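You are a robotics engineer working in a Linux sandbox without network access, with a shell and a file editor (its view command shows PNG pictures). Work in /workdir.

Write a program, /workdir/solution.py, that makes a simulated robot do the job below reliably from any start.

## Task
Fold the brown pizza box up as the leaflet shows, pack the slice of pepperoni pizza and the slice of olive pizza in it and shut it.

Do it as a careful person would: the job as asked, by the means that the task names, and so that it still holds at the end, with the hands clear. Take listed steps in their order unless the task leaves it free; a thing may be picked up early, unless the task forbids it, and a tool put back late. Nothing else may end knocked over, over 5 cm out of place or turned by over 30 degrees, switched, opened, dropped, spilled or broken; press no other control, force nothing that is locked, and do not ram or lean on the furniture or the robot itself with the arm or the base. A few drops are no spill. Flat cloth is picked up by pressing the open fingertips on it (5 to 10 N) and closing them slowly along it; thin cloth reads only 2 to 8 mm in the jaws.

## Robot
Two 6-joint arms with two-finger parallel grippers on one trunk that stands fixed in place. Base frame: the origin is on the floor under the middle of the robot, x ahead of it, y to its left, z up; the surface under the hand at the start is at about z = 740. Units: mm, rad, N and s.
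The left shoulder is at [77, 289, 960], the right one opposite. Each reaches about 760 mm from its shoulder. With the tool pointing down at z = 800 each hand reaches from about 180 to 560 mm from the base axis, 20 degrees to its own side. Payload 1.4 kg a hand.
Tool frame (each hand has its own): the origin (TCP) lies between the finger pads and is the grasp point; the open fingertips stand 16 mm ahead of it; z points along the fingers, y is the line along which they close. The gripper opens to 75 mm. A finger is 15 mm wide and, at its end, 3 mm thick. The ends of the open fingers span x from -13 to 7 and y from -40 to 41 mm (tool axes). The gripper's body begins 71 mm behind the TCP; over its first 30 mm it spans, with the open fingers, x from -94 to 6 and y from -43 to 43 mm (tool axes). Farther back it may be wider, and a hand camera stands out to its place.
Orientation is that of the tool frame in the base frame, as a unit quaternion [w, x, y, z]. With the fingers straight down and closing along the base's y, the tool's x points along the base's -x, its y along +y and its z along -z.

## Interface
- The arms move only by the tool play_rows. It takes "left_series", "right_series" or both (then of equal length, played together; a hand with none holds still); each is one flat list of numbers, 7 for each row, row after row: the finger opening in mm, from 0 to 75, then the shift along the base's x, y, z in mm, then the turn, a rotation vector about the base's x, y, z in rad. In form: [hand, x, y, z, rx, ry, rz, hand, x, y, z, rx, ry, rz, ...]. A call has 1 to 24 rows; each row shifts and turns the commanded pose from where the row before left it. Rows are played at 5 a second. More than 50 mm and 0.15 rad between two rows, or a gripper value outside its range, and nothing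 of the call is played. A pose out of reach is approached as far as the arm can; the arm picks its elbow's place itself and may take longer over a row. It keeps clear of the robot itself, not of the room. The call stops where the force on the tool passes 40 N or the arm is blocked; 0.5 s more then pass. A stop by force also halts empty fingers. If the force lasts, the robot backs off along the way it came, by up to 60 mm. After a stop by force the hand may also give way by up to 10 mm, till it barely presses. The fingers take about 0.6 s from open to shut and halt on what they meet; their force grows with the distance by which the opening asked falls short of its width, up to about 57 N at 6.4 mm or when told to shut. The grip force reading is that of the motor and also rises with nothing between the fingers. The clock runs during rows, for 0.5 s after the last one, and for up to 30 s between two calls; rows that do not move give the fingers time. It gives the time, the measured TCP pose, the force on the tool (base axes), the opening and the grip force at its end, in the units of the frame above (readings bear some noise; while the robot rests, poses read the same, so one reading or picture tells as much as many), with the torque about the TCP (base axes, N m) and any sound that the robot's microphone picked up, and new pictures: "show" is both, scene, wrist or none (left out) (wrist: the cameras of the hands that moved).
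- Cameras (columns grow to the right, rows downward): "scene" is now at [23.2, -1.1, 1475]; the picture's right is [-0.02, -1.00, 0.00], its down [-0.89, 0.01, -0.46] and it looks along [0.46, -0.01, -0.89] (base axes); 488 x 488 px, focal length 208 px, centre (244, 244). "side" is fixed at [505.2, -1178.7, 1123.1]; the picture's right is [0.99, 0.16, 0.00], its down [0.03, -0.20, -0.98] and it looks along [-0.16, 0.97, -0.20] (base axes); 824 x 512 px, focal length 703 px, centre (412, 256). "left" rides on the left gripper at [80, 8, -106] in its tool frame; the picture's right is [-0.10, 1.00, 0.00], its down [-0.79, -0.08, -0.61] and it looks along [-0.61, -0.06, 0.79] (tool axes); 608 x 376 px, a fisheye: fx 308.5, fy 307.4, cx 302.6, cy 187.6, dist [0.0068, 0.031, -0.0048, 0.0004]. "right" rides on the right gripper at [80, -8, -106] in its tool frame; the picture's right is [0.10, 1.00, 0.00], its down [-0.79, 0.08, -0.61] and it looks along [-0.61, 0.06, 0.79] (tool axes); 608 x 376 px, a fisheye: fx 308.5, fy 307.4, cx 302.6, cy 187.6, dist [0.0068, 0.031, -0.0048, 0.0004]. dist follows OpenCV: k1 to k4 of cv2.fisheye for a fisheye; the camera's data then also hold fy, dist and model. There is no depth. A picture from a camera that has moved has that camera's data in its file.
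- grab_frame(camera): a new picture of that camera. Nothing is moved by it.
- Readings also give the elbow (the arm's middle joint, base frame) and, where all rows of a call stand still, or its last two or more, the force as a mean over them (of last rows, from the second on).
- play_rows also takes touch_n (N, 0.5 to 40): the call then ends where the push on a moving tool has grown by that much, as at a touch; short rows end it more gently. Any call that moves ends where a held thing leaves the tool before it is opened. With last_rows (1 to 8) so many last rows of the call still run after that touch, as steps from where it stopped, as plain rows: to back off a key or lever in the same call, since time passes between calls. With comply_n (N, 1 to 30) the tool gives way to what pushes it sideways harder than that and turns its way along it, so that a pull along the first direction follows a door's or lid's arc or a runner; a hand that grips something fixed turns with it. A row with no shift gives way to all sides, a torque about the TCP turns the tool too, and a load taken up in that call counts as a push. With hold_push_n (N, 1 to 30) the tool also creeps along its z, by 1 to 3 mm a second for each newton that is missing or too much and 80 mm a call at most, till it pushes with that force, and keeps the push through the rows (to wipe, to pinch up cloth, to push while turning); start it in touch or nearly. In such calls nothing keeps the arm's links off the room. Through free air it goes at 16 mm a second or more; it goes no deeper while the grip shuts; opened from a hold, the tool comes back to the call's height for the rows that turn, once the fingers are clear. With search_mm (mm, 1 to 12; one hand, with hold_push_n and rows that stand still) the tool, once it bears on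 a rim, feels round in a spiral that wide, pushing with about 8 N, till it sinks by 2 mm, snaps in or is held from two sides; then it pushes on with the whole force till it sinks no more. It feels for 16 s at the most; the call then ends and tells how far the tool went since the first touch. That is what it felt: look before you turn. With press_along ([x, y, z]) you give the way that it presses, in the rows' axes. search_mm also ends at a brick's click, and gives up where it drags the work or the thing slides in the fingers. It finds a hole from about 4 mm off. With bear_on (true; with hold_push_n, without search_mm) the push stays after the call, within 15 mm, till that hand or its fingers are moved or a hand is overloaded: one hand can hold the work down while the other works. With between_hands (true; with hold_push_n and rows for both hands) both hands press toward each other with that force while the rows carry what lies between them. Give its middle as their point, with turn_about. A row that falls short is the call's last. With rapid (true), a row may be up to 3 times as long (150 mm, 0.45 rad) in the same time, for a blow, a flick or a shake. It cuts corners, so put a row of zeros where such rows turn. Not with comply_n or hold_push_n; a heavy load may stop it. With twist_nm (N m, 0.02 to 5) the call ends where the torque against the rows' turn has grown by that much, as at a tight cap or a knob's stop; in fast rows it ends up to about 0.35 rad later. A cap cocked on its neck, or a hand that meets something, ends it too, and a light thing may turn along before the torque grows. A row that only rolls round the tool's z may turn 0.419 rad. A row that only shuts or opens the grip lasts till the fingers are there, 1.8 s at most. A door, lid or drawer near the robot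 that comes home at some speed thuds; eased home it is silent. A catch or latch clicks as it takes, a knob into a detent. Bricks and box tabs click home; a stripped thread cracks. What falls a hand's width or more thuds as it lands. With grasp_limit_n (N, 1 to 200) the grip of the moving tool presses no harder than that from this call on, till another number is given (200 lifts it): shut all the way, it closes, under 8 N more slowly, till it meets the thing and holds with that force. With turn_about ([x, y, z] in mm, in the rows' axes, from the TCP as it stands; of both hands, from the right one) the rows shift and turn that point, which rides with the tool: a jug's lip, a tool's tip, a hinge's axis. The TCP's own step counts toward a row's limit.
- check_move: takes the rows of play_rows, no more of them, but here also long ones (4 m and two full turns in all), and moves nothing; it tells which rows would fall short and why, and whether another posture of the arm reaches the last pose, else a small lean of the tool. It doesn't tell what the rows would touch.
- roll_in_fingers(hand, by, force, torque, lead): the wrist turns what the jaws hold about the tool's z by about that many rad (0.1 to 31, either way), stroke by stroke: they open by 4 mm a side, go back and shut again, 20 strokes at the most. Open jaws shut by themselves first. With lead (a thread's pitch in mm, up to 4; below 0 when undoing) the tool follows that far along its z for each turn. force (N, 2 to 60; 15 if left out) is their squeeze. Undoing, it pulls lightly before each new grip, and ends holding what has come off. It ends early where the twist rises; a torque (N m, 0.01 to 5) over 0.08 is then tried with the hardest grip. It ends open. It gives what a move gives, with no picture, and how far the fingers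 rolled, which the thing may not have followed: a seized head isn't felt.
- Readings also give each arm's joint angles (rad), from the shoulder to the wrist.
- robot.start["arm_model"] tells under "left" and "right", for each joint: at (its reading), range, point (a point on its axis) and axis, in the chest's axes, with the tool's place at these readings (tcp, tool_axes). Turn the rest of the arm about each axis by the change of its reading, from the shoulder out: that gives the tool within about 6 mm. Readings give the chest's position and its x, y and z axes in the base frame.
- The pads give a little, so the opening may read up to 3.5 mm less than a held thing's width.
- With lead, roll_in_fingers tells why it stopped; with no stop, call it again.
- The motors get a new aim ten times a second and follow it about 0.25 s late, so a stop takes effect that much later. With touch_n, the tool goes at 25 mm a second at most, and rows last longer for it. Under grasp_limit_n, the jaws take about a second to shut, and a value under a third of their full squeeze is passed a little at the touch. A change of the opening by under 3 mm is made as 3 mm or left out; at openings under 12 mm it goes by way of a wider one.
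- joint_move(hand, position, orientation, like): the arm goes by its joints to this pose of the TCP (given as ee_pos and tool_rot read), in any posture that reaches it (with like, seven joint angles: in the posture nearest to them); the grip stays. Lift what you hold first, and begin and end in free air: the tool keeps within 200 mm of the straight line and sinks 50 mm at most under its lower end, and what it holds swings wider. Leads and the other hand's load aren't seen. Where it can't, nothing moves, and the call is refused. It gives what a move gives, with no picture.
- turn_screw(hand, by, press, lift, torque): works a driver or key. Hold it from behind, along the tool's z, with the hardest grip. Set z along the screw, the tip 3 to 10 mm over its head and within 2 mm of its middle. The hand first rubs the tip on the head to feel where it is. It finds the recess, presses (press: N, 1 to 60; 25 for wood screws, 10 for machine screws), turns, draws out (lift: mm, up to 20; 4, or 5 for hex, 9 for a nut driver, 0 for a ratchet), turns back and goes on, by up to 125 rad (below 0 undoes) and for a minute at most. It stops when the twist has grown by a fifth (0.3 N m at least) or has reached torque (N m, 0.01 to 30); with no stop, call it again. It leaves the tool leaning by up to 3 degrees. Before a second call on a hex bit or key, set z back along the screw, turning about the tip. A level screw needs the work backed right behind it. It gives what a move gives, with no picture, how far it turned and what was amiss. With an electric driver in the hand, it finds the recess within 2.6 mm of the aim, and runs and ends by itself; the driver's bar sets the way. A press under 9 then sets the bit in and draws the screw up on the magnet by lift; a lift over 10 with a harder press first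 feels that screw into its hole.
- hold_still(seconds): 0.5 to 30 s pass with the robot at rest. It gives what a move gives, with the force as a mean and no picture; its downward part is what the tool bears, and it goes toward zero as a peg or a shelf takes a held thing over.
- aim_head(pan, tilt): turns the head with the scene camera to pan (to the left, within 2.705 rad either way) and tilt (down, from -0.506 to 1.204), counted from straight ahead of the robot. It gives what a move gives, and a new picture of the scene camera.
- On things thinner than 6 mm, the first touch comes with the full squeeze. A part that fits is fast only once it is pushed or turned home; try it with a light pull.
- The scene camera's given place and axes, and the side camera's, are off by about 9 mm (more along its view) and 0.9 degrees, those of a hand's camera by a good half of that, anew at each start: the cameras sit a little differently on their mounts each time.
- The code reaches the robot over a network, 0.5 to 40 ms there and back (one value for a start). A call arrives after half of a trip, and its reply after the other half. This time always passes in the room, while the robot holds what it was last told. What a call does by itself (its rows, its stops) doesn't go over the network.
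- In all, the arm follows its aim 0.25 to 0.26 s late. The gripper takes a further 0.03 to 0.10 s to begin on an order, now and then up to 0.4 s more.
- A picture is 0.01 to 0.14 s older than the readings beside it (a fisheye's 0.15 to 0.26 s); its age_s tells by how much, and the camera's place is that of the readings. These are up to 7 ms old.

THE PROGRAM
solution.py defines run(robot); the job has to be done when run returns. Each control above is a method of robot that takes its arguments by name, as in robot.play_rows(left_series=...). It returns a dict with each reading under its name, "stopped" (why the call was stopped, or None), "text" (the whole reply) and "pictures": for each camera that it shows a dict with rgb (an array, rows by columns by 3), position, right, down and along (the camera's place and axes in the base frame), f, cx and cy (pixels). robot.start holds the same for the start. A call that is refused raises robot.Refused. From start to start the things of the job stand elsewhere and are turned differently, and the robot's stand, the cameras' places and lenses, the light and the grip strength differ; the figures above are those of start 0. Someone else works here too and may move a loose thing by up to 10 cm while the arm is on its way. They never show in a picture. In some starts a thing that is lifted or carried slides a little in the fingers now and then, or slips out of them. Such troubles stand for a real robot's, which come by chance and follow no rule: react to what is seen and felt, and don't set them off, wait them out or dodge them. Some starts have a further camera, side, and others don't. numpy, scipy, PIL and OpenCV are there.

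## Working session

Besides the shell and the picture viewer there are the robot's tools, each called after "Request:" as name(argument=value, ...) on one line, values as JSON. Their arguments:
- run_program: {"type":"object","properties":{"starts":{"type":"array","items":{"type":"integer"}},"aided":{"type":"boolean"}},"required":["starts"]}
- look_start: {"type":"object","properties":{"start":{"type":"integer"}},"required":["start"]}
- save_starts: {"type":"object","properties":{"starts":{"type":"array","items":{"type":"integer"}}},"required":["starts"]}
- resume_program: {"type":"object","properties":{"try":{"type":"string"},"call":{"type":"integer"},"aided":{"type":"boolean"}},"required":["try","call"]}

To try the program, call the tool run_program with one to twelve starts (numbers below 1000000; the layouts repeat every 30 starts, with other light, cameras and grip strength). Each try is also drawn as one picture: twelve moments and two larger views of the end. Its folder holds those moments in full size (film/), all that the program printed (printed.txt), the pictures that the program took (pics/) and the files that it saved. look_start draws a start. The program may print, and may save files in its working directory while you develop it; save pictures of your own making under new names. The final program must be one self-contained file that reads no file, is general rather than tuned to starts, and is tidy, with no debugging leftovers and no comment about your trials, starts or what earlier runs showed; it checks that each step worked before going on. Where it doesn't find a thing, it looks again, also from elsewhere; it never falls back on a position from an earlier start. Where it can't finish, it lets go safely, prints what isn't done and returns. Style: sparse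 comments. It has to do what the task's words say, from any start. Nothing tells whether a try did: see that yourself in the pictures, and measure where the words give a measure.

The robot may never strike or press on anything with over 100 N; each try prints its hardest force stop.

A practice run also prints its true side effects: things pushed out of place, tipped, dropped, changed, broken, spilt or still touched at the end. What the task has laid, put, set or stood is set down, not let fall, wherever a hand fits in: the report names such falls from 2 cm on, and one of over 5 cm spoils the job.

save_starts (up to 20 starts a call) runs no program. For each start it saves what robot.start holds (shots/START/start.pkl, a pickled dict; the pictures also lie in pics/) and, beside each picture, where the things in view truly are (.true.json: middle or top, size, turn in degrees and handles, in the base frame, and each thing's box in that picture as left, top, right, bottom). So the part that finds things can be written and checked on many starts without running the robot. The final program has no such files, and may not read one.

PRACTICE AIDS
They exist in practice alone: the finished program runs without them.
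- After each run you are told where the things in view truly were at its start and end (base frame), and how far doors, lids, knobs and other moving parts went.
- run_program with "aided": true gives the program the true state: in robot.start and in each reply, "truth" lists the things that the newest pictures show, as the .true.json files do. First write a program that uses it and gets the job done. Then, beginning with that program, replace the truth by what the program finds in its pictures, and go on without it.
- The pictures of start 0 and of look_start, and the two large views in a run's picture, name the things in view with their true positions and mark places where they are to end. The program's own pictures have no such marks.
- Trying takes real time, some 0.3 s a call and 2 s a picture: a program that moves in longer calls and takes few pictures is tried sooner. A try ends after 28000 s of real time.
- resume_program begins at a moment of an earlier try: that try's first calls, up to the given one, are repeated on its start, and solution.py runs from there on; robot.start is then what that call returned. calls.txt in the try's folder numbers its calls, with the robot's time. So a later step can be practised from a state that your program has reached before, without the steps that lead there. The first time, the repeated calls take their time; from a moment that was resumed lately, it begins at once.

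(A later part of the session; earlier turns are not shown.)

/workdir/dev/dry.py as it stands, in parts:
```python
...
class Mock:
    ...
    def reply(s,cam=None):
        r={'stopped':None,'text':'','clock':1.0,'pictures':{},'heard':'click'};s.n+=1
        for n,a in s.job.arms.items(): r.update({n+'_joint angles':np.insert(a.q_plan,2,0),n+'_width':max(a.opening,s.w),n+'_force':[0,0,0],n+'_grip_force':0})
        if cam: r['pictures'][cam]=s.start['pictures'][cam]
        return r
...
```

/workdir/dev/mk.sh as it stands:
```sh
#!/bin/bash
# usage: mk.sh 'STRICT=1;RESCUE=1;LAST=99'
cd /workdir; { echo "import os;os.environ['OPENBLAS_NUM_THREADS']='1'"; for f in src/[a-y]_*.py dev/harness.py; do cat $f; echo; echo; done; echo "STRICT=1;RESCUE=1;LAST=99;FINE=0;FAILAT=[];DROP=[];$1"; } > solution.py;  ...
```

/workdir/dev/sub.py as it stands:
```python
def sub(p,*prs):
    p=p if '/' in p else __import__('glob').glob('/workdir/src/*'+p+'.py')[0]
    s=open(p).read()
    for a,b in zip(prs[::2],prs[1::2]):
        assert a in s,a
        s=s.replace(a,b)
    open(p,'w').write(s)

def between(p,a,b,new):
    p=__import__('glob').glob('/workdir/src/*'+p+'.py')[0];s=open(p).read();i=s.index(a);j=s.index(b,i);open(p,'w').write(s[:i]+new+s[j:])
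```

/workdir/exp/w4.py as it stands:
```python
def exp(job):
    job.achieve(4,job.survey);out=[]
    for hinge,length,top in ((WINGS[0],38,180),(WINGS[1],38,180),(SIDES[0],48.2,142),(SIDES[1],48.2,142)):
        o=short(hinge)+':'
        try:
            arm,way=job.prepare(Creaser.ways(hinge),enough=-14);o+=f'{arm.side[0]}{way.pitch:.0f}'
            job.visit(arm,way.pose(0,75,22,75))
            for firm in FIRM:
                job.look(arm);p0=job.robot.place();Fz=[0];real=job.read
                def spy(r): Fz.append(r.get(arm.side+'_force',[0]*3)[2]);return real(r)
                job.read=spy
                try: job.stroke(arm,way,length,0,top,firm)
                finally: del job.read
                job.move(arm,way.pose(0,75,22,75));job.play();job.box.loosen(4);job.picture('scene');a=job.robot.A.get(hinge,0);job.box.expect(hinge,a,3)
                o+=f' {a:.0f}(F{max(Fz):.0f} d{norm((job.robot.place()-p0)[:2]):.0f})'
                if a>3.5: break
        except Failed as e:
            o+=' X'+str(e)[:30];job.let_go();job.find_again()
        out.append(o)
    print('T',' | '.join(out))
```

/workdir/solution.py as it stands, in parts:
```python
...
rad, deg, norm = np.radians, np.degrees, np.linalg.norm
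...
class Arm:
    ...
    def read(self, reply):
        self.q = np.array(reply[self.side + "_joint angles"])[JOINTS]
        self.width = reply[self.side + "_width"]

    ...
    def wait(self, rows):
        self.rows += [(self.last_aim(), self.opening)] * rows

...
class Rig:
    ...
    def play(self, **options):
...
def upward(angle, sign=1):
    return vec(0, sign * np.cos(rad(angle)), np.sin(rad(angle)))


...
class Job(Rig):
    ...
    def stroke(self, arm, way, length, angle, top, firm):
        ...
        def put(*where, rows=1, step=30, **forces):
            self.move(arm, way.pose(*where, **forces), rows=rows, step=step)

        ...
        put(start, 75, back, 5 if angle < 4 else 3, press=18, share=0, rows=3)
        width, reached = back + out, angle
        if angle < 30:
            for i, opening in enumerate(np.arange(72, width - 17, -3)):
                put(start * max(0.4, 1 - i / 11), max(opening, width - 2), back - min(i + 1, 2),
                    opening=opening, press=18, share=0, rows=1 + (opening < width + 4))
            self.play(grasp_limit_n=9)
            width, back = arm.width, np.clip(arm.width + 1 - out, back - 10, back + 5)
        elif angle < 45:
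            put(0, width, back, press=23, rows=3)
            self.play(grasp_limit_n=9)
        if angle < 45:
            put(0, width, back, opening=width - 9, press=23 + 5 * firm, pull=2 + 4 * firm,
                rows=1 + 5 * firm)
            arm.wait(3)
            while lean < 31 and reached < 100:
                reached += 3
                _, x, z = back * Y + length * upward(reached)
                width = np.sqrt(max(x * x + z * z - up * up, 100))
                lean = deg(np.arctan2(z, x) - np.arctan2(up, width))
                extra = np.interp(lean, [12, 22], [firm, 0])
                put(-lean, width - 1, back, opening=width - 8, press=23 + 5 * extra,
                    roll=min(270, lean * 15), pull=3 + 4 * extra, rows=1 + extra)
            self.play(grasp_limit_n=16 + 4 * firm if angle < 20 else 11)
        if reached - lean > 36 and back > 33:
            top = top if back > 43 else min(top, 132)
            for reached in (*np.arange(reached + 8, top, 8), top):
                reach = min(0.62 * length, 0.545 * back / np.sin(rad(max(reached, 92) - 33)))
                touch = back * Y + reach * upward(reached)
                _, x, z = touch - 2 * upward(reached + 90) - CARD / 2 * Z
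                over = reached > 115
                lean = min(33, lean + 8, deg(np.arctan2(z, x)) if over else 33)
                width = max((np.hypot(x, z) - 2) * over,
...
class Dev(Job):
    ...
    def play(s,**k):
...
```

```bash
cd /workdir && for s in 215 224; do grep -E "stroke|plan" runs/108_start$s/log.txt | grep -vE "w7[45]" | sed 's/^ *//; s/\. / /g; s/\.\]/]/g; s/\[ /[/g' | cut -c1-110; done
```

```text
plan [371.1  46.4 -22.2] l:Creaserpit-10.0,hea-90.0,cos10.0 1s
76 stroke:2136 l[89 235 -2] lag[-1.8 3.4 3.2] w58.9 g8.7 F[3 1 16] |  364 50 742 -22.0 0
77 stroke:2153 l[85 234 3] lag[-1.3 4.3 14.7] w50.8 g0.0 F[5 1 23] | w+=2 364 50 742 -22.0 0
78 stroke:2153 l[80 234 10] lag[3.9 4.3 7.7] w46.8 g0.0 F[5 2 17] |  364 50 742 -22.0 0
87 stroke:2136 l[89 235 -2] lag[-1.9 3.3 2.7] w58.4 g8.1 F[3 0 17] |  363 50 742 -21.0 0
88 stroke:2153 l[84 233 4] lag[-0.8 4.6 14.1] w50.6 g5.5 F[3 0 24] | w+=24 363 50 742 -21.0 0
89 stroke:2153 l[78 234 9] lag[5.5 3.9 8.5] w44.7 g0.2 F[3 2 18] | w+=7 363 50 742 -21.0 0
plan [369.5  49.8 -22.2] l:Creaserpit-10.0,hea270.0,cos10.0 0s
100 stroke:2136 l[-95 237 0] lag[8.2 0.9 0.5] w59.6 g7.0 F[-5 -1 22] |  361 51 742 -21.0 0
101 stroke:2153 l[-93 236 7] lag[10.1 2.1 10.3] w53.8 g13.3 F[-7 1 30] | w-=24 362 51 742 -21.0 0
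102 stroke:2153 l[-91 236 13] lag[7.5 1.8 4.2] w46.8 g3.7 F[-3 1 23] | w-=47 362 51 742 -21.0 0
plan [367.9  48.8 -21.8] l:Creaserpit-10.0,hea90.0,cos10.0 0s
114 stroke:2136 l[104 1 -1] lag[-2.5 -1.2 1.5] w56.3 g7.6 F[4 -1 17] |  363 50 741 -21.0 0
115 stroke:2153 l[100 2 6] lag[-0.2 -1.8 12 ] w51.8 g0.0 F[6 1 21] |  362 50 741 -21.0 0
116 stroke:2153 l[97 1 12] lag[3 -1.1 5.9] w51.5 g0.1 F[6 -1 19] |  362 50 741 -21.0 0
125 stroke:2136 l[105 1 -0] lag[-3.5 -1 1.1] w56.2 g8.8 F[4 0 17] | s+=2 361 51 741 -21.0 0
126 stroke:2153 l[101 2 7] lag[-1.3 -1.5 11.1] w51.6 g0.1 F[6 -1 20] |  360 51 741 -21.0 0
127 stroke:2153 l[96 2 12] lag[4.2 -1.5 6.1] w51.4 g0.0 F[5 -1 17] |  359 52 741 -21.0 0
135 stroke:2136 l[106 3 -0] lag[-3.8 -3.1 0.9] w54.3 g7.9 F[3 1 16] |  359 53 741 -21.0 0
136 stroke:2153 l[96 3 12] lag[3.7 -3.3 6.3] w50.7 g0.1 F[5 -0 18] | s+=0 359 53 741 -21.0 0
143 stroke:2136 l[104 2 -0] lag[-2.3 -2 1 ] w57.4 g8.8 F[3 1 16] |  356 54 741 -21.0 0
144 stroke:2153 l[94 2 11] lag[5.7 -1.7 6.7] w50.0 g0.0 F[3 -0 19] | s+=9 356 54 741 -21.0 0
plan [384.8 118.2 -21.3] l:Creaserpit0.0,hea90.0,cos2.0 1s
165 stroke:2136 l[-109 31 1] lag[7.3 -0.8 -1 ] w56.4 g9.5 F[-5 2 23] |  376 122 741 -21.0 0
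166 stroke:2153 l[-105 31 10] lag[4.8 -0.7 7.1] w53.6 g12.1 F[-5 3 27] | s-=25 377 122 741 -21.0 0
167 stroke:2153 l[-102 30 15] lag[1.5 -0.3 2 ] w52.1 g3.6 F[-4 1 23] | s-=41 377 122 741 -21.0 0
plan [345  245.3  -4.9] l:Creaserpit0.0,hea90.0,cos0.0 0s
55 stroke:2136 l[91 239 -0] lag[-3.4 -1.3 0.3] w58.2 g13.4 F[5 0 15] |  345 243 742 -6.0 0
56 stroke:2153 l[83 237 4] lag[0.1 0.9 12.6] w55.5 g17.1 F[7 1 22] | w+=24 345 243 742 -6.0 0
57 stroke:2153 l[81 238 11] lag[2.2 0.2 5.7] w45.9 g0.1 F[6 1 17] | w+=12 345 243 742 -6.0 0
plan [343.8 245.5  -4.8] l:Creaserpit0.0,hea90.0,cos0.0 0s
68 stroke:2136 l[-95 238 1] lag[7.9 0.4 -1.4] w59.4 g21.4 F[-5 1 22] |  342 244 742 -5.0 0
69 stroke:2153 l[-91 237 9] lag[7.8 0.7 7.8] w57.3 g16.2 F[-7 -0 29] | w-=26 342 244 742 -5.0 0
70 stroke:2153 l[-87 237 15] lag[3.9 0.5 1.9] w47.7 g0.1 F[-3 -1 22] | w-=13 343 244 742 -6.0 0
plan [340.5 251.8  -4.8] l:Creaserpit0.0,hea-90.0,cos0.0 0s
82 stroke:2136 l[105 -2 0] lag[-3.2 1.5 -0.5] w55.2 g0.1 F[4 -0 15] |  344 243 741 -6.0 0
83 stroke:2153 l[97 -1 7] lag[2.9 1.2 9.8] w51.0 g11.2 F[7 0 19] | s+=23 342 243 741 -6.0 0
84 stroke:2153 l[93 -1 11] lag[6.5 1.1 5.8] w50.1 g5.5 F[5 1 18] | s+=37 342 243 741 -6.0 0
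plan [393  241    0.1] l:Creaserpit0.0,hea270.0,cos0.0 1s
102 stroke:2136 l[-107 1 2] lag[4.9 -1 -1.8] w58.8 g12.1 F[-4 -1 22] |  395 238 741 -1.0 0
103 stroke:2153 l[-102 1 11] lag[2 -0.7 6.4] w52.5 g0.0 F[-4 -1 25] | s-=7 396 238 741 -1.0 0
104 stroke:2153 l[-98 1 15] lag[-1.9 -0.7 1.7] w49.8 g0.1 F[-3 -2 23] |  396 238 741 -1.0 0
```

```bash
cd /workdir && python3 - <<'E'
import sys; sys.path.insert(0,'dev')
from sub import *
between('job',"""        if angle < 45:
            put(0, width, back, opening=width - 9""","        if reached - lean > 36","""        if angle < 45:
            harder = firm * np.clip(27 - arm.force[2], 0, 12)
            put(0, width, back, opening=width - 9, press=23 + harder, pull=2 + harder / 3,
                rows=1 + 5 * firm)
            arm.wait(3)
            while lean < 31 and reached < 100:
                reached += 3
                _, x, z = back * Y + length * upward(reached)
                width = np.sqrt(max(x * x + z * z - up * up, 100))
                lean = deg(np.arctan2(z, x) - np.arctan2(up, width))
                extra = np.interp(lean, [14, 28], [harder, 0])
                put(-lean, width - 1, back, opening=width - 8 - harder / 3, press=23 + extra,
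                    roll=min(270, lean * 15), pull=3 + extra / 3, rows=1 + (firm and lean < 14))
            self.play(grasp_limit_n=float(16 + harder / 3) if angle < 20 else 11)
""")
sub('arm','''        self.width = reply[self.side + "_width"]''','''        self.width, self.force = reply[self.side + "_width"], reply[self.side + "_force"]''')
E
sed -i 's/((WINGS\[0\],38,180),(WINGS\[1\],38,180),(SIDES\[0\],48.2,142),(SIDES\[1\],48.2,142))/((WINGS[0],38,180),(SIDES[0],48.2,142),(WINGS[1],38,180))/' exp/w4.py
dev/mk.sh 'STRICT=0;RESCUE=0;FIRM=(1,1,0,0)' && cat exp/w4.py >> solution.py && python3 -c "import solution"
```

```text
(no output)
```

Request:
run_program(starts=[215,219,212,222,225,226,228,233], aided=true)

```text
start 215: the program ran to its end; ended at 245 s after 117 calls; force stops 0; side effects: none; picture: runs/109_start215/film.png
truly, at the start (base frame, mm): brown pizza box middle [442.0, 63.0, 741.0], turned -17.0 degrees; slice of pepperoni pizza middle [369.0, -365.0, 761.0], turned -105.0 degrees; brown pizza box inside top [443.0, 64.0, 743.0], turned -17.0 degrees; slice of olive pizza middle [377.0, -258.0, 761.0], turned 77.0 degrees; brown pizza box left lid wing middle [413.0, 312.0, 741.0], turned to 0.0 degrees (shut 90.0, open 0.0); wooden serving board middle [373.0, -312.0, 746.0], turned -5.0 degrees; brown pizza box left back ear middle [371.0, 205.0, 741.0], turned to 0.0 degrees (shut 90.0, open 0.0); brown pizza box inner wall middle [393.0, -100.0, 741.0], turned to 0.0 degrees (shut 90.0, open 0.0); brown pizza box lid flap middle [540.0, 380.0, 741.0], turned to 0.0 degrees (shut 90.0, open 0.0); brown pizza box lid middle [509.0, 279.0, 741.0], turned to 0.0 degrees (shut 90.0, open 0.0); brown pizza box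 wall top middle [400.0, -74.0, 741.0], turned to -0.0 degrees (shut 90.0, open 0.0); brown pizza box front wall middle [409.0, -48.0, 741.0], turned to -0.0 degrees (shut 90.0, open 0.0); brown pizza box left front ear middle [302.0, -17.0, 741.0], turned to -0.0 degrees (shut 90.0, open 0.0); brown pizza box back wall middle [476.0, 173.0, 741.0], turned to -0.0 degrees (shut 90.0, open 0.0); brown pizza box right front ear middle [514.0, -82.0, 741.0], turned to -0.0 degrees (shut 90.0, open 0.0); brown pizza box left side middle [337.0, 95.0, 741.0], turned to 0.0 degrees (shut 90.0, open 0.0)
truly, at the end (base frame, mm): brown pizza box middle [369.0, 49.0, 742.0], turned -21.0 degrees; slice of pepperoni pizza middle [369.0, -365.0, 761.0], turned -105.0 degrees; brown pizza box inside top [370.0, 50.0, 743.0], turned -21.0 degrees; slice of olive pizza middle [377.0, -258.0, 761.0], turned 77.0 degrees; brown pizza box left lid wing middle [358.0, 299.0, 747.0], turned to 18.2 degrees (shut 90.0, open 0.0); brown pizza box lid middle [450.0, 260.0, 741.0], turned to 0.0 degrees (shut 90.0, open 0.0); brown pizza box left back ear middle [307.0, 196.0, 742.0], turned to 0.0 degrees (shut 90.0, open 0.0); brown pizza box lid flap middle [488.0, 359.0, 742.0], turned to 0.1 degrees (shut 90.0, open 0.0); brown pizza box back wall middle [410.0, 157.0, 742.0], turned to -0.0 degrees (shut 90.0, open 0.0); brown pizza box right lid wing middle [545.0, 227.0, 744.0], turned to 6.8 degrees (shut 90.0, open 0.0); brown pizza box left side middle [266.0, 88.0, 742.0], turned to 0.0 degrees (shut 90.0, open 0.0); brown pizza box right back ear middle [513.0, 117.0, 747.0], turned to 0.0 degrees (shut 90.0, open 0.0); wooden serving board middle [373.0, -312.0, 746.0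], turned -5.0 degrees; brown pizza box right side middle [472.0, 9.0, 747.0], turned to 12.3 degrees (shut 90.0, open 0.0); brown pizza box left front ear middle [224.0, -21.0, 742.0], turned to 0.0 degrees (shut 90.0, open 0.0); brown pizza box front wall middle [327.0, -59.0, 742.0], turned to 0.0 degrees (shut 90.0, open 0.0)
truly, parts that move: brown pizza box left lid wing turns from 90 (shut) to 0 (open) degrees: 0 at the start, 0 to 46 on the way, 18.2 at the end; brown pizza box left back ear turns from 90 (shut) to 0 (open) degrees: 0 at the start, 0 to 0 on the way, 0 at the end; brown pizza box inner wall turns from 90 (shut) to 0 (open) degrees: 0 at the start, 0 to 0 on the way, -0 at the end; brown pizza box lid flap turns from 90 (shut) to 0 (open) degrees: 0 at the start, 0 to 0.1 on the way, 0.1 at the end; brown pizza box lid turns from 90 (shut) to 0 (open) degrees: 0 at the start, 0 to 0.1 on the way, 0 at the end; brown pizza box wall top turns from 90 (shut) to 0 (open) degrees: -0 at the start, -0 to -0 on the way, -0 at the end; brown pizza box front wall turns from 90 (shut) to 0 (open) degrees: -0 at the start, -0 to -0 on the way, 0 at the end; brown pizza box left front ear turns from 90 (shut) to 0 (open) degrees: -0 at the start, -0 to -0 on the way, 0 at the end

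start 219: the program ran to its end; ended at 252 s after 130 calls; force stops 0; side effects: none; picture: runs/109_start219/film.png
truly, at the start (base frame, mm): brown pizza box middle [314.0, 79.0, 741.0], turned 11.0 degrees; slice of pepperoni pizza middle [350.0, -206.0, 761.0], turned 20.0 degrees; brown pizza box inside top [314.0, 81.0, 743.0], turned 11.0 degrees; slice of olive pizza middle [258.0, -261.0, 761.0], turned -158.0 degrees; wooden serving board middle [304.0, -234.0, 746.0], turned 120.0 degrees; brown pizza box right side middle [423.0, 100.0, 741.0], turned to 0.0 degrees (shut 90.0, open 0.0); brown pizza box back wall middle [292.0, 193.0, 741.0], turned to -0.0 degrees (shut 90.0, open 0.0); brown pizza box front wall middle [336.0, -35.0, 741.0], turned to -0.0 degrees (shut 90.0, open 0.0); brown pizza box left side middle [205.0, 58.0, 741.0], turned to 0.0 degrees (shut 90.0, open 0.0); brown pizza box wall top middle [341.0, -62.0, 741.0], turned to -0.0 degrees (shut 90.0, open 0.0); brown pizza box right back ear middle [401.0, 213.0, 741.0], turned to 0.0 degrees (shut 90.0, open 0.0); brown pizza box inner wall middle [346.0, -88.0, 741.0], turned to 0.0 degrees (shut 90.0, open 0.0); brown pizza box right front ear middle [445.0, -16.0, 741.0], turned to -0.0 degrees (shut 90.0, open 0.0); brown pizza box left back ear middle [184.0, 171.0, 741.0], turned to 0.0 degrees (shut 90.0, open 0.0); brown pizza box left front ear middle [228.0, -57.0, 741.0], turned to -0.0 degrees (shut 90.0, open 0.0); brown pizza box lid middle [271.0, 301.0, 741.0], turned to 0.0 degrees (shut 90.0, open 0.0)
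truly, at the end (base frame, mm): brown pizza box middle [372.0, 393.0, 742.0], turned 16.0 degrees; slice of pepperoni pizza middle [350.0, -206.0, 761.0], turned 20.0 degrees; brown pizza box inside top [371.0, 395.0, 743.0], turned 16.0 degrees; slice of olive pizza middle [258.0, -261.0, 761.0], turned -158.0 degrees; brown pizza box left side middle [265.0, 362.0, 742.0], turned to 0.0 degrees (shut 90.0, open 0.0); brown pizza box back wall middle [339.0, 504.0, 742.0], turned to 0.0 degrees (shut 90.0, open 0.0); brown pizza box front wall middle [404.0, 282.0, 742.0], turned to 0.0 degrees (shut 90.0, open 0.0); brown pizza box right side middle [478.0, 424.0, 744.0], turned to 5.0 degrees (shut 90.0, open 0.0); brown pizza box wall top middle [412.0, 256.0, 742.0], turned to 0.0 degrees (shut 90.0, open 0.0); brown pizza box left back ear middle [233.0, 473.0, 742.0], turned to 0.1 degrees (shut 90.0, open 0.0); brown pizza box left front ear middle [298.0, 250.0, 742.0], turned to 0.1 degrees (shut 90.0, open 0.0); brown pizza box right back ear middle [445.0, 535.0, 744.0], turned to 0.0 degrees (shut 90.0, open 0.0); brown pizza box right front ear middle [511.0, 312.0, 744.0], turned to 0.0 degrees (shut 90.0, open 0.0); brown pizza box inner wall middle [419.0, 230.0, 742.0], turned to 0.0 degrees (shut 90.0, open 0.0); brown pizza box lid middle [308.0, 611.0, 741.0], turned to -0.0 degrees (shut 90.0, open 0.0); brown pizza box left lid wing middle [210.0, 585.0, 742.0], turned to 0.0 degrees (shut 90.0, open 0.0)
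truly, parts that move: brown pizza box right side turns from 90 (shut) to 0 (open) degrees: 0 at the start, 0 to 5 on the way, 5 at the end; brown pizza box back wall turns from 90 (shut) to 0 (open) degrees: -0 at the start, -0.1 to -0 on the way, 0 at the end; brown pizza box front wall turns from 90 (shut) to 0 (open) degrees: -0 at the start, -0 to 0.1 on the way, 0 at the end; brown pizza box left side turns from 90 (shut) to 0 (open) degrees: 0 at the start, 0 to 0 on the way, 0 at the end; brown pizza box wall top turns from 90 (shut) to 0 (open) degrees: -0 at the start, -0 to -0 on the way, 0 at the end; brown pizza box right back ear turns from 90 (shut) to 0 (open) degrees: 0 at the start, 0 to 0 on the way, 0 at the end; brown pizza box inner wall turns from 90 (shut) to 0 (open) degrees: 0 at the start, 0 to 0 on the way, 0 at the end; brown pizza box right front ear turns from 90 (shut) to 0 (open) degrees: -0 at the start, -0 to -0 on the way, 0 at the end

start 212: the program ran to its end; ended at 224 s after 114 calls; force stops 0; side effects: none; picture: runs/109_start212/film.png
truly, at the start (base frame, mm): brown pizza box middle [449.0, 195.0, 741.0], turned 1.0 degrees; slice of pepperoni pizza middle [573.0, -222.0, 761.0], turned -144.0 degrees; brown pizza box inside top [449.0, 196.0, 743.0], turned 1.0 degrees; slice of olive pizza middle [647.0, -145.0, 761.0], turned 38.0 degrees; brown pizza box left lid wing middle [344.0, 422.0, 741.0], turned to 0.0 degrees (shut 90.0, open 0.0); brown pizza box lid flap middle [442.0, 527.0, 741.0], turned to 0.0 degrees (shut 90.0, open 0.0); brown pizza box lid middle [445.0, 421.0, 741.0], turned to 0.0 degrees (shut 90.0, open 0.0); brown pizza box left back ear middle [336.0,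 308.0, 741.0], turned to 0.0 degrees (shut 90.0, open 0.0); brown pizza box right lid wing middle [545.0, 426.0, 741.0], turned to 0.0 degrees (shut 90.0, open 0.0); brown pizza box back wall middle [447.0, 310.0, 741.0], turned to -0.0 degrees (shut 90.0, open 0.0); brown pizza box right back ear middle [557.0, 312.0, 741.0], turned to 0.0 degrees (shut 90.0, open 0.0); brown pizza box left side middle [338.0, 192.0, 741.0], turned to 0.0 degrees (shut 90.0, open 0.0)
truly, at the end (base frame, mm): brown pizza box middle [434.0, 189.0, 742.0], turned 1.0 degrees; slice of pepperoni pizza middle [573.0, -222.0, 761.0], turned -144.0 degrees; brown pizza box inside top [434.0, 191.0, 743.0], turned 1.0 degrees; slice of olive pizza middle [647.0, -145.0, 761.0], turned 38.0 degrees; brown pizza box left lid wing middle [330.0, 417.0, 748.0], turned to 21.6 degrees (shut 90.0, open 0.0); brown pizza box left back ear middle [321.0, 302.0, 742.0], turned to 0.1 degrees (shut 90.0, open 0.0); brown pizza box lid middle [429.0, 416.0, 741.0], turned to 0.0 degrees (shut 90.0, open 0.0); brown pizza box back wall middle [431.0, 305.0, 742.0], turned to -0.0 degrees (shut 90.0, open 0.0); brown pizza box lid flap middle [427.0, 521.0, 742.0], turned to 0.1 degrees (shut 90.0, open 0.0); brown pizza box right lid wing middle [530.0, 421.0, 746.0], turned to 13.1 degrees (shut 90.0, open 0.0); brown pizza box left side middle [323.0, 187.0, 742.0], turned to 0.0 degrees (shut 90.0, open 0.0); brown pizza box right back ear middle [542.0, 307.0, 746.0], turned to 0.0 degrees (shut 90.0, open 0.0); brown pizza box right side middle [544.0, 191.0, 746.0], turned to 10.4 degrees (shut 90.0, open 0.0); brown pizza box left front ear middle [325.0, 70.0, 742.0], turned to 0.0 degrees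 (shut 90.0, open 0.0); brown pizza box front wall middle [436.0, 74.0, 742.0], turned to 0.0 degrees (shut 90.0, open 0.0); brown pizza box wall top middle [436.0, 46.0, 742.0], turned to -0.0 degrees (shut 90.0, open 0.0)
truly, parts that move: brown pizza box left lid wing turns from 90 (shut) to 0 (open) degrees: 0 at the start, 0 to 52.2 on the way, 21.6 at the end; brown pizza box lid flap turns from 90 (shut) to 0 (open) degrees: 0 at the start, 0 to 0.1 on the way, 0.1 at the end; brown pizza box lid turns from 90 (shut) to 0 (open) degrees: 0 at the start, -0.1 to 0.1 on the way, 0 at the end; brown pizza box left back ear turns from 90 (shut) to 0 (open) degrees: 0 at the start, 0 to 0.1 on the way, 0.1 at the end; brown pizza box right lid wing turns from 90 (shut) to 0 (open) degrees: 0 at the start, -0.1 to 25.6 on the way, 13.1 at the end; brown pizza box back wall turns from 90 (shut) to 0 (open) degrees: -0 at the start, -0.1 to 0.1 on the way, -0 at the end; brown pizza box right back ear turns from 90 (shut) to 0 (open) degrees: 0 at the start, 0 to 0.1 on the way, 0 at the end; brown pizza box left side turns from 90 (shut) to 0 (open) degrees: 0 at the start, 0 to 0 on the way, 0 at the end

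start 222: the program ran to its end; ended at 220 s after 112 calls; force stops 0; side effects: none; picture: runs/109_start222/film.png
truly, at the start (base frame, mm): brown pizza box middle [303.0, 166.0, 741.0], turned -33.0 degrees; slice of pepperoni pizza middle [300.0, -140.0, 761.0], turned -172.0 degrees; brown pizza box inside top [304.0, 167.0, 743.0], turned -33.0 degrees; slice of olive pizza middle [401.0, -106.0, 761.0], turned 10.0 degrees; brown pizza box back wall middle [365.0, 263.0, 741.0], turned to -0.0 degrees (shut 90.0, open 0.0); brown pizza box right side middle [396.0, 106.0, 741.0], turned to 0.0 degrees (shut 90.0, open 0.0); brown pizza box right back ear middle [458.0, 203.0, 741.0], turned to 0.0 degrees (shut 90.0, open 0.0); brown pizza box left side middle [210.0, 225.0, 741.0], turned to 0.0 degrees (shut 90.0, open 0.0); brown pizza box left back ear middle [272.0, 322.0, 741.0], turned to 0.0 degrees (shut 90.0, open 0.0); brown pizza box front wall middle [240.0, 68.0, 741.0], turned to -0.0 degrees (shut 90.0, open 0.0); brown pizza box lid middle [425.0, 356.0, 741.0], turned to 0.0 degrees (shut 90.0, open 0.0); brown pizza box right lid wing middle [511.0, 305.0, 741.0], turned to 0.0 degrees (shut 90.0, open 0.0); brown pizza box wall top middle [226.0, 45.0, 741.0], turned to -0.0 degrees (shut 90.0, open 0.0); brown pizza box right front ear middle [333.0, 7.0, 741.0], turned to -0.0 degrees (shut 90.0, open 0.0); brown pizza box left lid wing middle [342.0, 413.0, 741.0], turned to 0.0 degrees (shut 90.0, open 0.0); brown pizza box left front ear middle [146.0, 126.0, 741.0], turned to -0.0 degrees (shut 90.0, open 0.0)
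truly, at the end (base frame, mm): brown pizza box middle [319.0, 243.0, 742.0], turned -32.0 degrees; slice of pepperoni pizza middle [300.0, -140.0, 761.0], turned -172.0 degrees; brown pizza box inside top [320.0, 245.0, 743.0], turned -32.0 degrees; slice of olive pizza middle [401.0, -106.0, 761.0], turned 10.0 degrees; brown pizza box left lid wing middle [356.0, 491.0, 748.0], turned to 19.9 degrees (shut 90.0, open 0.0); brown pizza box lid middle [439.0, 435.0, 741.0], turned to 0.0 degrees (shut 90.0, open 0.0); brown pizza box left back ear middle [286.0, 400.0, 742.0], turned to 0.0 degrees (shut 90.0, open 0.0); brown pizza box lid flap middle [495.0, 525.0, 742.0], turned to 0.1 degrees (shut 90.0, open 0.0); brown pizza box back wall middle [380.0, 342.0, 742.0], turned to -0.0 degrees (shut 90.0, open 0.0); brown pizza box right lid wing middle [525.0, 385.0, 747.0], turned to 16.0 degrees (shut 90.0, open 0.0); brown pizza box left side middle [225.0, 302.0, 742.0], turned to 0.0 degrees (shut 90.0, open 0.0); brown pizza box right back ear middle [474.0, 283.0, 743.0], turned to 0.0 degrees (shut 90.0, open 0.0); brown pizza box right side middle [413.0, 185.0, 743.0], turned to 4.6 degrees (shut 90.0, open 0.0); brown pizza box left front ear middle [163.0, 202.0, 742.0], turned to 0.1 degrees (shut 90.0, open 0.0); brown pizza box front wall middle [258.0, 145.0, 742.0], turned to 0.2 degrees (shut 90.0, open 0.0); brown pizza box wall top middle [244.0, 122.0, 742.0], turned to 0.0 degrees (shut 90.0, open 0.0)
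truly, parts that move: brown pizza box back wall turns from 90 (shut) to 0 (open) degrees: -0 at the start, -0.1 to 0.1 on the way, -0 at the end; brown pizza box right side turns from 90 (shut) to 0 (open) degrees: 0 at the start, 0 to 4.6 on the way, 4.6 at the end; brown pizza box right back ear turns from 90 (shut) to 0 (open) degrees: 0 at the start, 0 to 0 on the way, 0 at the end; brown pizza box left side turns from 90 (shut) to 0 (open) degrees: 0 at the start, 0 to 0 on the way, 0 at the end; brown pizza box left back ear turns from 90 (shut) to 0 (open) degrees: 0 at the start, 0 to 0 on the way, 0 at the end; brown pizza box front wall turns from 90 (shut) to 0 (open) degrees: -0 at the start, -0 to 0.2 on the way, 0.2 at the end; brown pizza box lid turns from 90 (shut) to 0 (open) degrees: 0 at the start, -0.1 to 0.1 on the way, 0 at the end; brown pizza box right lid wing turns from 90 (shut) to 0 (open) degrees: 0 at the start, 0 to 26.3 on the way, 16 at the end

start 225: the program ran to its end; ended at 210 s after 96 calls; force stops 0; side effects: none; picture: runs/109_start225/film.png
truly, at the start (base frame, mm): brown pizza box middle [370.0, 255.0, 741.0], turned 7.0 degrees; slice of pepperoni pizza middle [356.0, -63.0, 761.0], turned -170.0 degrees; brown pizza box inside top [370.0, 257.0, 743.0], turned 7.0 degrees; slice of olive pizza middle [456.0, -25.0, 761.0], turned 12.0 degrees; brown pizza box left back ear middle [246.0, 356.0, 741.0], turned to 0.0 degrees (shut 90.0, open 0.0); brown pizza box back wall middle [356.0, 370.0, 741.0], turned to -0.0 degrees (shut 90.0, open 0.0); brown pizza box left side middle [261.0, 241.0, 741.0], turned to 0.0 degrees (shut 90.0, open 0.0); brown pizza box left lid wing middle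 [242.0, 470.0, 741.0], turned to 0.0 degrees (shut 90.0, open 0.0); brown pizza box lid middle [342.0, 480.0, 741.0], turned to 0.0 degrees (shut 90.0, open 0.0); brown pizza box right back ear middle [466.0, 383.0, 741.0], turned to 0.0 degrees (shut 90.0, open 0.0); brown pizza box right side middle [480.0, 269.0, 741.0], turned to 0.0 degrees (shut 90.0, open 0.0); brown pizza box front wall middle [385.0, 140.0, 741.0], turned to -0.0 degrees (shut 90.0, open 0.0); brown pizza box left front ear middle [275.0, 125.0, 741.0], turned to -0.0 degrees (shut 90.0, open 0.0); brown pizza box right lid wing middle [442.0, 495.0, 741.0], turned to 0.0 degrees (shut 90.0, open 0.0); brown pizza box wall top middle [388.0, 113.0, 741.0], turned to -0.0 degrees (shut 90.0, open 0.0); brown pizza box inner wall middle [392.0, 86.0, 741.0], turned to 0.0 degrees (shut 90.0, open 0.0)
truly, at the end (base frame, mm): brown pizza box middle [382.0, 263.0, 742.0], turned 10.0 degrees; slice of pepperoni pizza middle [356.0, -63.0, 761.0], turned -170.0 degrees; brown pizza box inside top [381.0, 265.0, 743.0], turned 10.0 degrees; slice of olive pizza middle [456.0, -25.0, 761.0], turned 12.0 degrees; brown pizza box left lid wing middle [241.0, 471.0, 745.0], turned to 11.7 degrees (shut 90.0, open 0.0); brown pizza box lid middle [341.0, 486.0, 741.0], turned to 0.0 degrees (shut 90.0, open 0.0); brown pizza box left back ear middle [252.0, 356.0, 742.0], turned to 0.0 degrees (shut 90.0, open 0.0); brown pizza box lid flap middle [321.0, 590.0, 742.0], turned to 0.1 degrees (shut 90.0, open 0.0); brown pizza box back wall middle [361.0, 377.0, 742.0], turned to -0.0 degrees (shut 90.0, open 0.0); brown pizza box right lid wing middle [438.0, 507.0, 746.0], turned to 14.9 degrees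 (shut 90.0, open 0.0); brown pizza box left side middle [273.0, 243.0, 742.0], turned to 0.0 degrees (shut 90.0, open 0.0); brown pizza box right back ear middle [469.0, 396.0, 745.0], turned to 0.0 degrees (shut 90.0, open 0.0); brown pizza box right side middle [490.0, 283.0, 745.0], turned to 7.7 degrees (shut 90.0, open 0.0); brown pizza box left front ear middle [294.0, 128.0, 742.0], turned to 0.0 degrees (shut 90.0, open 0.0); brown pizza box front wall middle [403.0, 149.0, 742.0], turned to 0.1 degrees (shut 90.0, open 0.0); pizza box leaflet middle [645.0, 423.0, 873.0], turned -83.0 degrees
truly, parts that move: brown pizza box left back ear turns from 90 (shut) to 0 (open) degrees: 0 at the start, 0 to 0 on the way, 0 at the end; brown pizza box back wall turns from 90 (shut) to 0 (open) degrees: -0 at the start, -0.1 to -0 on the way, -0 at the end; brown pizza box left side turns from 90 (shut) to 0 (open) degrees: 0 at the start, 0 to 0 on the way, 0 at the end; brown pizza box left lid wing turns from 90 (shut) to 0 (open) degrees: 0 at the start, 0 to 27.1 on the way, 11.7 at the end; brown pizza box lid turns from 90 (shut) to 0 (open) degrees: 0 at the start, 0 to 0.1 on the way, 0 at the end; brown pizza box right back ear turns from 90 (shut) to 0 (open) degrees: 0 at the start, 0 to 0 on the way, 0 at the end; brown pizza box right side turns from 90 (shut) to 0 (open) degrees: 0 at the start, 0 to 7.7 on the way, 7.7 at the end; brown pizza box front wall turns from 90 (shut) to 0 (open) degrees: -0 at the start, -0 to 0.1 on the way, 0.1 at the end

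start 226: the program ran to its end; ended at 247 s after 120 calls; force stops 0; side effects: none; picture: runs/109_start226/film.png
truly, at the start (base frame, mm): brown pizza box middle [448.0, 253.0, 741.0], turned 43.0 degrees; slice of pepperoni pizza middle [639.0, -82.0, 761.0], turned 34.0 degrees; brown pizza box inside top [447.0, 254.0, 743.0], turned 43.0 degrees; slice of olive pizza middle [563.0, -157.0, 761.0], turned -144.0 degrees; brown pizza box left side middle [367.0, 178.0, 741.0], turned to 0.0 degrees (shut 90.0, open 0.0); brown pizza box left back ear middle [289.0, 262.0, 741.0], turned to 0.0 degrees (shut 90.0, open 0.0); brown pizza box left front ear middle [447.0, 92.0, 741.0], turned to -0.0 degrees (shut 90.0, open 0.0); brown pizza box back wall middle [369.0, 338.0, 741.0], turned to -0.0 degrees (shut 90.0, open 0.0); brown pizza box left lid wing middle [218.0, 353.0, 741.0], turned to 0.0 degrees (shut 90.0, open 0.0); brown pizza box front wall middle [527.0, 168.0, 741.0], turned to -0.0 degrees (shut 90.0, open 0.0); brown pizza box wall top middle [546.0, 148.0, 741.0], turned to -0.0 degrees (shut 90.0, open 0.0); brown pizza box inner wall middle [564.0, 128.0, 741.0], turned to 0.0 degrees (shut 90.0, open 0.0); brown pizza box lid middle [294.0, 419.0, 741.0], turned to -0.0 degrees (shut 90.0, open 0.0); brown pizza box right side middle [529.0, 328.0, 741.0], turned to -0.0 degrees (shut 90.0, open 0.0); brown pizza box right back ear middle [451.0, 413.0, 741.0], turned to 0.0 degrees (shut 90.0, open 0.0); brown pizza box right front ear middle [609.0, 242.0, 741.0], turned to -0.0 degrees (shut 90.0, open 0.0)
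truly, at the end (base frame, mm): brown pizza box middle [504.0, 216.0, 742.0], turned 49.0 degrees; slice of pepperoni pizza middle [639.0, -82.0, 761.0], turned 34.0 degrees; brown pizza box inside top [502.0, 217.0, 743.0], turned 49.0 degrees; slice of olive pizza middle [563.0, -157.0, 761.0], turned -144.0 degrees; brown pizza box left lid wing middle [265.0, 292.0, 747.0], turned to 17.7 degrees (shut 90.0, open 0.0); brown pizza box left back ear middle [344.0, 209.0, 742.0], turned to 0.0 degrees (shut 90.0, open 0.0); brown pizza box lid middle [333.0, 365.0, 741.0], turned to 0.0 degrees (shut 90.0, open 0.0); brown pizza box back wall middle [417.0, 292.0, 742.0], turned to -0.0 degrees (shut 90.0, open 0.0); brown pizza box lid flap middle [254.0, 435.0, 742.0], turned to 0.1 degrees (shut 90.0, open 0.0); brown pizza box right lid wing middle [397.0, 442.0, 748.0], turned to 20.0 degrees (shut 90.0, open 0.0); brown pizza box left side middle [431.0, 133.0, 742.0], turned to 0.0 degrees (shut 90.0, open 0.0); brown pizza box right back ear middle [490.0, 375.0, 745.0], turned to 0.0 degrees (shut 90.0, open 0.0); brown pizza box right side middle [576.0, 299.0, 745.0], turned to 7.8 degrees (shut 90.0, open 0.0); brown pizza box left front ear middle [519.0, 55.0, 742.0], turned to 0.2 degrees (shut 90.0, open 0.0); brown pizza box front wall middle [591.0, 140.0, 742.0], turned to 0.0 degrees (shut 90.0, open 0.0); brown pizza box wall top middle [611.0, 122.0, 742.0], turned to 0.0 degrees (shut 90.0, open 0.0)
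truly, parts that move: brown pizza box left side turns from 90 (shut) to 0 (open) degrees: 0 at the start, 0 to 0 on the way, 0 at the end; brown pizza box left back ear turns from 90 (shut) to 0 (open) degrees: 0 at the start, 0 to 0 on the way, 0 at the end; brown pizza box left front ear turns from 90 (shut) to 0 (open) degrees: -0 at the start, -0 to 0.2 on the way, 0.2 at the end; brown pizza box back wall turns from 90 (shut) to 0 (open) degrees: -0 at the start, -0.1 to 0.1 on the way, -0 at the end; brown pizza box left lid wing turns from 90 (shut) to 0 (open) degrees: 0 at the start, 0 to 27.6 on the way, 17.7 at the end; brown pizza box front wall turns from 90 (shut) to 0 (open) degrees: -0 at the start, -0 to 0.2 on the way, 0 at the end; brown pizza box wall top turns from 90 (shut) to 0 (open) degrees: -0 at the start, -0 to -0 on the way, 0 at the end; brown pizza box inner wall turns from 90 (shut) to 0 (open) degrees: 0 at the start, 0 to 0 on the way, 0 at the end

start 228: the program ran to its end; ended at 264 s after 127 calls; force stops 0; side effects: none; picture: runs/109_start228/film.png
truly, at the start (base frame, mm): brown pizza box middle [485.0, 266.0, 741.0], turned 3.0 degrees; slice of pepperoni pizza middle [534.0, -118.0, 761.0], turned 172.0 degrees; brown pizza box inside top [485.0, 268.0, 743.0], turned 3.0 degrees; slice of olive pizza middle [641.0, -112.0, 761.0], turned -6.0 degrees; brown pizza box left lid wing middle [374.0, 491.0, 741.0], turned to 0.0 degrees (shut 90.0, open 0.0); brown pizza box lid flap middle [470.0, 598.0, 741.0], turned to 0.0 degrees (shut 90.0, open 0.0); brown pizza box left back ear middle [370.0, 377.0, 741.0], turned to 0.0 degrees (shut 90.0, open 0.0); brown pizza box lid middle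 [475.0, 493.0, 741.0], turned to 0.0 degrees (shut 90.0, open 0.0); brown pizza box back wall middle [480.0, 382.0, 741.0], turned to -0.0 degrees (shut 90.0, open 0.0); brown pizza box right lid wing middle [575.0, 500.0, 741.0], turned to 0.0 degrees (shut 90.0, open 0.0); brown pizza box left side middle [375.0, 262.0, 741.0], turned to 0.0 degrees (shut 90.0, open 0.0); brown pizza box right back ear middle [590.0, 387.0, 741.0], turned to 0.0 degrees (shut 90.0, open 0.0)
truly, at the end (base frame, mm): brown pizza box middle [449.0, 216.0, 742.0], turned 4.0 degrees; slice of pepperoni pizza middle [534.0, -118.0, 761.0], turned 172.0 degrees; brown pizza box inside top [448.0, 218.0, 743.0], turned 4.0 degrees; slice of olive pizza middle [641.0, -112.0, 761.0], turned -6.0 degrees; brown pizza box left lid wing middle [334.0, 438.0, 747.0], turned to 16.2 degrees (shut 90.0, open 0.0); brown pizza box left back ear middle [331.0, 324.0, 742.0], turned to 0.1 degrees (shut 90.0, open 0.0); brown pizza box lid middle [433.0, 442.0, 741.0], turned to 0.0 degrees (shut 90.0, open 0.0); brown pizza box back wall middle [441.0, 332.0, 742.0], turned to -0.0 degrees (shut 90.0, open 0.0); brown pizza box lid flap middle [426.0, 548.0, 742.0], turned to 0.1 degrees (shut 90.0, open 0.0); brown pizza box right lid wing middle [534.0, 452.0, 743.0], turned to 5.8 degrees (shut 90.0, open 0.0); brown pizza box left side middle [338.0, 209.0, 742.0], turned to 0.0 degrees (shut 90.0, open 0.0); brown pizza box right back ear middle [551.0, 338.0, 744.0], turned to 0.0 degrees (shut 90.0, open 0.0); brown pizza box right side middle [559.0, 224.0, 744.0], turned to 5.7 degrees (shut 90.0, open 0.0); brown pizza box left front ear middle [346.0, 92.0, 742.0], turned to 0.3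 degrees (shut 90.0, open 0.0); brown pizza box front wall middle [456.0, 101.0, 742.0], turned to 0.2 degrees (shut 90.0, open 0.0); brown pizza box wall top middle [458.0, 73.0, 742.0], turned to -0.0 degrees (shut 90.0, open 0.0)
truly, parts that move: brown pizza box left lid wing turns from 90 (shut) to 0 (open) degrees: 0 at the start, 0 to 26.7 on the way, 16.2 at the end; brown pizza box lid flap turns from 90 (shut) to 0 (open) degrees: 0 at the start, 0 to 0.1 on the way, 0.1 at the end; brown pizza box left back ear turns from 90 (shut) to 0 (open) degrees: 0 at the start, 0 to 0.1 on the way, 0.1 at the end; brown pizza box lid turns from 90 (shut) to 0 (open) degrees: 0 at the start, 0 to 0.1 on the way, 0 at the end; brown pizza box back wall turns from 90 (shut) to 0 (open) degrees: -0 at the start, -0.1 to -0 on the way, -0 at the end; brown pizza box right lid wing turns from 90 (shut) to 0 (open) degrees: 0 at the start, 0 to 5.8 on the way, 5.8 at the end; brown pizza box left side turns from 90 (shut) to 0 (open) degrees: 0 at the start, 0 to 0 on the way, 0 at the end; brown pizza box right back ear turns from 90 (shut) to 0 (open) degrees: 0 at the start, 0 to 0 on the way, 0 at the end

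start 233: the program ran to its end; ended at 214 s after 100 calls; force stops 0; side effects: none; picture: runs/109_start233/film.png
truly, at the start (base frame, mm): brown pizza box middle [307.0, 163.0, 741.0], turned -5.0 degrees; slice of pepperoni pizza middle [392.0, -207.0, 761.0], turned -150.0 degrees; brown pizza box inside top [307.0, 165.0, 743.0], turned -5.0 degrees; slice of olive pizza middle [474.0, -137.0, 761.0], turned 32.0 degrees; brown pizza box left side middle [196.0, 172.0, 741.0], turned to 0.0 degrees (shut 90.0, open 0.0); brown pizza box back wall middle [316.0, 279.0, 741.0], turned to -0.0 degrees (shut 90.0, open 0.0); brown pizza box front wall middle [297.0, 48.0, 741.0], turned to -0.0 degrees (shut 90.0, open 0.0); brown pizza box left back ear middle [206.0, 287.0, 741.0], turned to 0.0 degrees (shut 90.0, open 0.0); brown pizza box right side middle [417.0, 154.0, 741.0], turned to 0.0 degrees (shut 90.0, open 0.0); brown pizza box left front ear middle [187.0, 55.0, 741.0], turned to -0.0 degrees (shut 90.0, open 0.0); brown pizza box wall top middle [295.0, 21.0, 741.0], turned to -0.0 degrees (shut 90.0, open 0.0); brown pizza box right back ear middle [426.0, 269.0, 741.0], turned to 0.0 degrees (shut 90.0, open 0.0); brown pizza box inner wall middle [293.0, -6.0, 741.0], turned to 0.0 degrees (shut 90.0, open 0.0); brown pizza box right front ear middle [407.0, 37.0, 741.0], turned to -0.0 degrees (shut 90.0, open 0.0); brown pizza box lid middle [325.0, 389.0, 741.0], turned to 0.0 degrees (shut 90.0, open 0.0); brown pizza box left lid wing middle [225.0, 400.0, 741.0], turned to 0.0 degrees (shut 90.0, open 0.0)
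truly, at the end (base frame, mm): brown pizza box middle [392.0, 204.0, 742.0], turned 5.0 degrees; slice of pepperoni pizza middle [392.0, -207.0, 761.0], turned -150.0 degrees; brown pizza box inside top [392.0, 205.0, 743.0], turned 5.0 degrees; slice of olive pizza middle [474.0, -137.0, 761.0], turned 32.0 degrees; brown pizza box left lid wing middle [274.0, 424.0, 748.0], turned to 19.6 degrees (shut 90.0, open 0.0); brown pizza box lid middle [373.0, 429.0, 741.0], turned to 0.0 degrees (shut 90.0, open 0.0); brown pizza box lid flap middle [365.0, 535.0, 742.0], turned to 0.1 degrees (shut 90.0, open 0.0); brown pizza box left back ear middle [272.0, 310.0, 742.0], turned to 0.0 degrees (shut 90.0, open 0.0); brown pizza box back wall middle [382.0, 319.0, 742.0], turned to -0.0 degrees (shut 90.0, open 0.0); brown pizza box right lid wing middle [473.0, 440.0, 746.0], turned to 13.5 degrees (shut 90.0, open 0.0); brown pizza box right back ear middle [492.0, 327.0, 747.0], turned to 0.0 degrees (shut 90.0, open 0.0); brown pizza box left side middle [281.0, 195.0, 742.0], turned to 0.0 degrees (shut 90.0, open 0.0); brown pizza box right side middle [501.0, 213.0, 747.0], turned to 12.5 degrees (shut 90.0, open 0.0); brown pizza box left front ear middle [291.0, 78.0, 742.0], turned to 0.0 degrees (shut 90.0, open 0.0); brown pizza box front wall middle [401.0, 88.0, 742.0], turned to 0.0 degrees (shut 90.0, open 0.0); wooden serving board middle [433.0, -172.0, 746.0], turned -50.0 degrees
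truly, parts that move: brown pizza box left side turns from 90 (shut) to 0 (open) degrees: 0 at the start, 0 to 0 on the way, 0 at the end; brown pizza box back wall turns from 90 (shut) to 0 (open) degrees: -0 at the start, -0.1 to -0 on the way, -0 at the end; brown pizza box front wall turns from 90 (shut) to 0 (open) degrees: -0 at the start, -0 to 0.1 on the way, 0 at the end; brown pizza box left back ear turns from 90 (shut) to 0 (open) degrees: 0 at the start, 0 to 0 on the way, 0 at the end; brown pizza box right side turns from 90 (shut) to 0 (open) degrees: 0 at the start, 0 to 36.9 on the way, 12.5 at the end; brown pizza box left front ear turns from 90 (shut) to 0 (open) degrees: -0 at the start, -0 to -0 on the way, 0 at the end; brown pizza box wall top turns from 90 (shut) to 0 (open) degrees: -0 at the start, -0 to -0 on the way, -0 at the end; brown pizza box right back ear turns from 90 (shut) to 0 (open) degrees: 0 at the start, 0 to 0 on the way, 0 at the end
```

```bash
cd /workdir && grep -E "^T |^END|^!" runs/109*/log.txt | cut -c6-220
```

```text
109_start212/log.txt:T w+:l-10 13(F29 d1) | s+:l0 10(F24 d1) | w-:l0 22(F26 d1)
109_start215/log.txt:T w+:l-10 0(F28 d2) 7(F25 d1) | s+:r10 12(F21 d2) | w-:l-10 18(F28 d2)
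109_start219/log.txt:T w+:l-10 13(F26 d6) | s+:l0 0(F18 d6) 5(F18 d7) | w-: Xthe hands find no room
109_start222/log.txt:! 47 MOVED leaflet [829.5 642.2  -0. ] [571.  166.2  -0. ]
109_start222/log.txt:T w+:l0 16(F26 d6) | s+:l0 2(F25 d16) 2(F22 d6) 4(F16 d7) | w-:l0 20(F30 d2)
109_start225/log.txt:T w+:l0 15(F26 d4) | s+:l0 4(F19 d5) 8(F19 d6) | w-:l0 12(F27 d1)
109_start226/log.txt:T w+:l-10 2(F28 d3) 2(F27 d1) 20(F17 d4) | s+:l0 8(F21 d5) | w-:l0 18(F28 d0)
109_start228/log.txt:T w+:l0 6(F25 d4) | s+:l0 2(F22 d8) 2(F20 d10) 6(F17 d4) | w-:l0 16(F30 d0)
109_start233/log.txt:T w+:l0 14(F25 d3) | s+:l0 12(F18 d3) | w-:l-10 20(F30 d1)
```

```bash
cd /workdir
grep -nE "plan|carry |^!|BAD|NO" runs/104_start228/log.txt | cut -c1-150 | head -50
```

```text
39:  carry l drag [478.3 275.5   3.6] [448.7 242.2   3.6]
49:  plan [462.7 253.    2.5] l:Creaserpit0.0,hea90.0,cos0.0 1s
81:! 88 stopped in row 5 (left hand): the force on the tool passed its limit at 40 N (the readings are from after the 
83:! 90 FAILED stopped in row 5 (left hand): the force on the too raise_side:2709 crease:2113 stroke:2165 play:2787 play:1160
88:  carry l drag [470.6 254.6   3. ] [442.2 277.8   3. ]
95:  plan [450.5 269.4   2.2] l:Creaserpit0.0,hea90.0,cos0.0 1s
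111:! 117 stopped in row 5 (left hand): the force on the tool passed its limit at 40 N (the readings are from after the 
113:! 119 FAILED stopped in row 5 (left hand): the force on the too raise_side:2709 crease:2113 stroke:2165 play:2787 play:1160
118:  plan [452.1 270.8   2.3] l:Creaserpit0.0,hea90.0,cos0.0 0s
133:  carry l ('side', -1) [449.1 270.5   2.2] [440.3 289.2   3.9]
148:  plan [440.8 286.8   3.3] l:Creaserpit0.0,hea90.0,cos0.0 1s
171:! 175 FAILED the crease doesn't take raise_side:2709 crease:2108
175:  plan [390.1 290.8   2.1] l:Creaserpit0.0,hea90.0,cos0.0 0s
200:! 203 FAILED the crease doesn't take raise_side:2709 crease:2108
204:  plan [355.4 294.3   1.7] l:Creaserpit0.0,hea-90.0,cos0.0 0s
232:! 234 FAILED the crease doesn't take raise_side:2709 crease:2108
236:  plan [310.3 294.6  -1.5] l:Creaserpit-10.0,hea90.0,cos10.0 1s
277:! 278 FAILED the crease doesn't take raise_side:2709 crease:2108
281:  plan [283.5 306.3  -1.7] l:Creaserpit-10.0,hea90.0,cos12.0 6s
297:! 298 heard thud, thud
299:  L299 l NO-1.09 e[ 110.6  -70.5 -171.8] BAD
302:  L302 l NO-1.02 e[ 110.6  -70.5 -171.8] BAD
306:  L306 l NO-1.04 e[ 110.6  -70.5 -171.8] BAD
309:  L309 l NO-1.09 e[ 110.6  -70.5 -171.8] BAD
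310:! 309 FAILED the box can't be made out raise_side:2709 crease:2102 look:1929 inspect:1960
313:  L312 l NO-0.70 e[ 110.6  -70.5 -171.8] BAD
317:  L316 l NO-0.75 e[ 110.6  -70.5 -171.8] BAD
320:  L319 l NO-0.97 e[ 110.6  -70.5 -171.8] BAD
323:! refused aim_head no such method
324:! refused aim_head no such method
325:! refused aim_head no such method
326:! refused aim_head no such method
327:! 325 FAILED the box isn't in sight find_again:1997 overview:1988
330:  L328 l NO-0.98 e[ 110.6  -70.5 -171.8] BAD
334:  L332 l NO-1.00 e[ 110.6  -70.5 -171.8] BAD
337:  L335 l NO-0.98 e[ 110.6  -70.5 -171.8] BAD
340:! refused aim_head no such method
341:! refused aim_head no such method
342:! refused aim_head no such method
343:! refused aim_head no such method
344:! 341 FAILED the box isn't in sight find_again:1997 overview:1988
347:  L344 l NO-0.98 e[ 110.6  -70.5 -171.8] BAD
351:  L348 l NO-0.75 e[ 110.6  -70.5 -171.8] BAD
354:  L351 l NO-0.97 e[ 110.6  -70.5 -171.8] BAD
357:! refused aim_head no such method
358:! refused aim_head no such method
359:! refused aim_head no such method
360:! refused aim_head no such method
361:! 357 FAILED the box isn't in sight find_again:1997 overview:1988
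364:  L360 l NO-1.11 e[ 110.6  -70.5 -171.8] BAD
```

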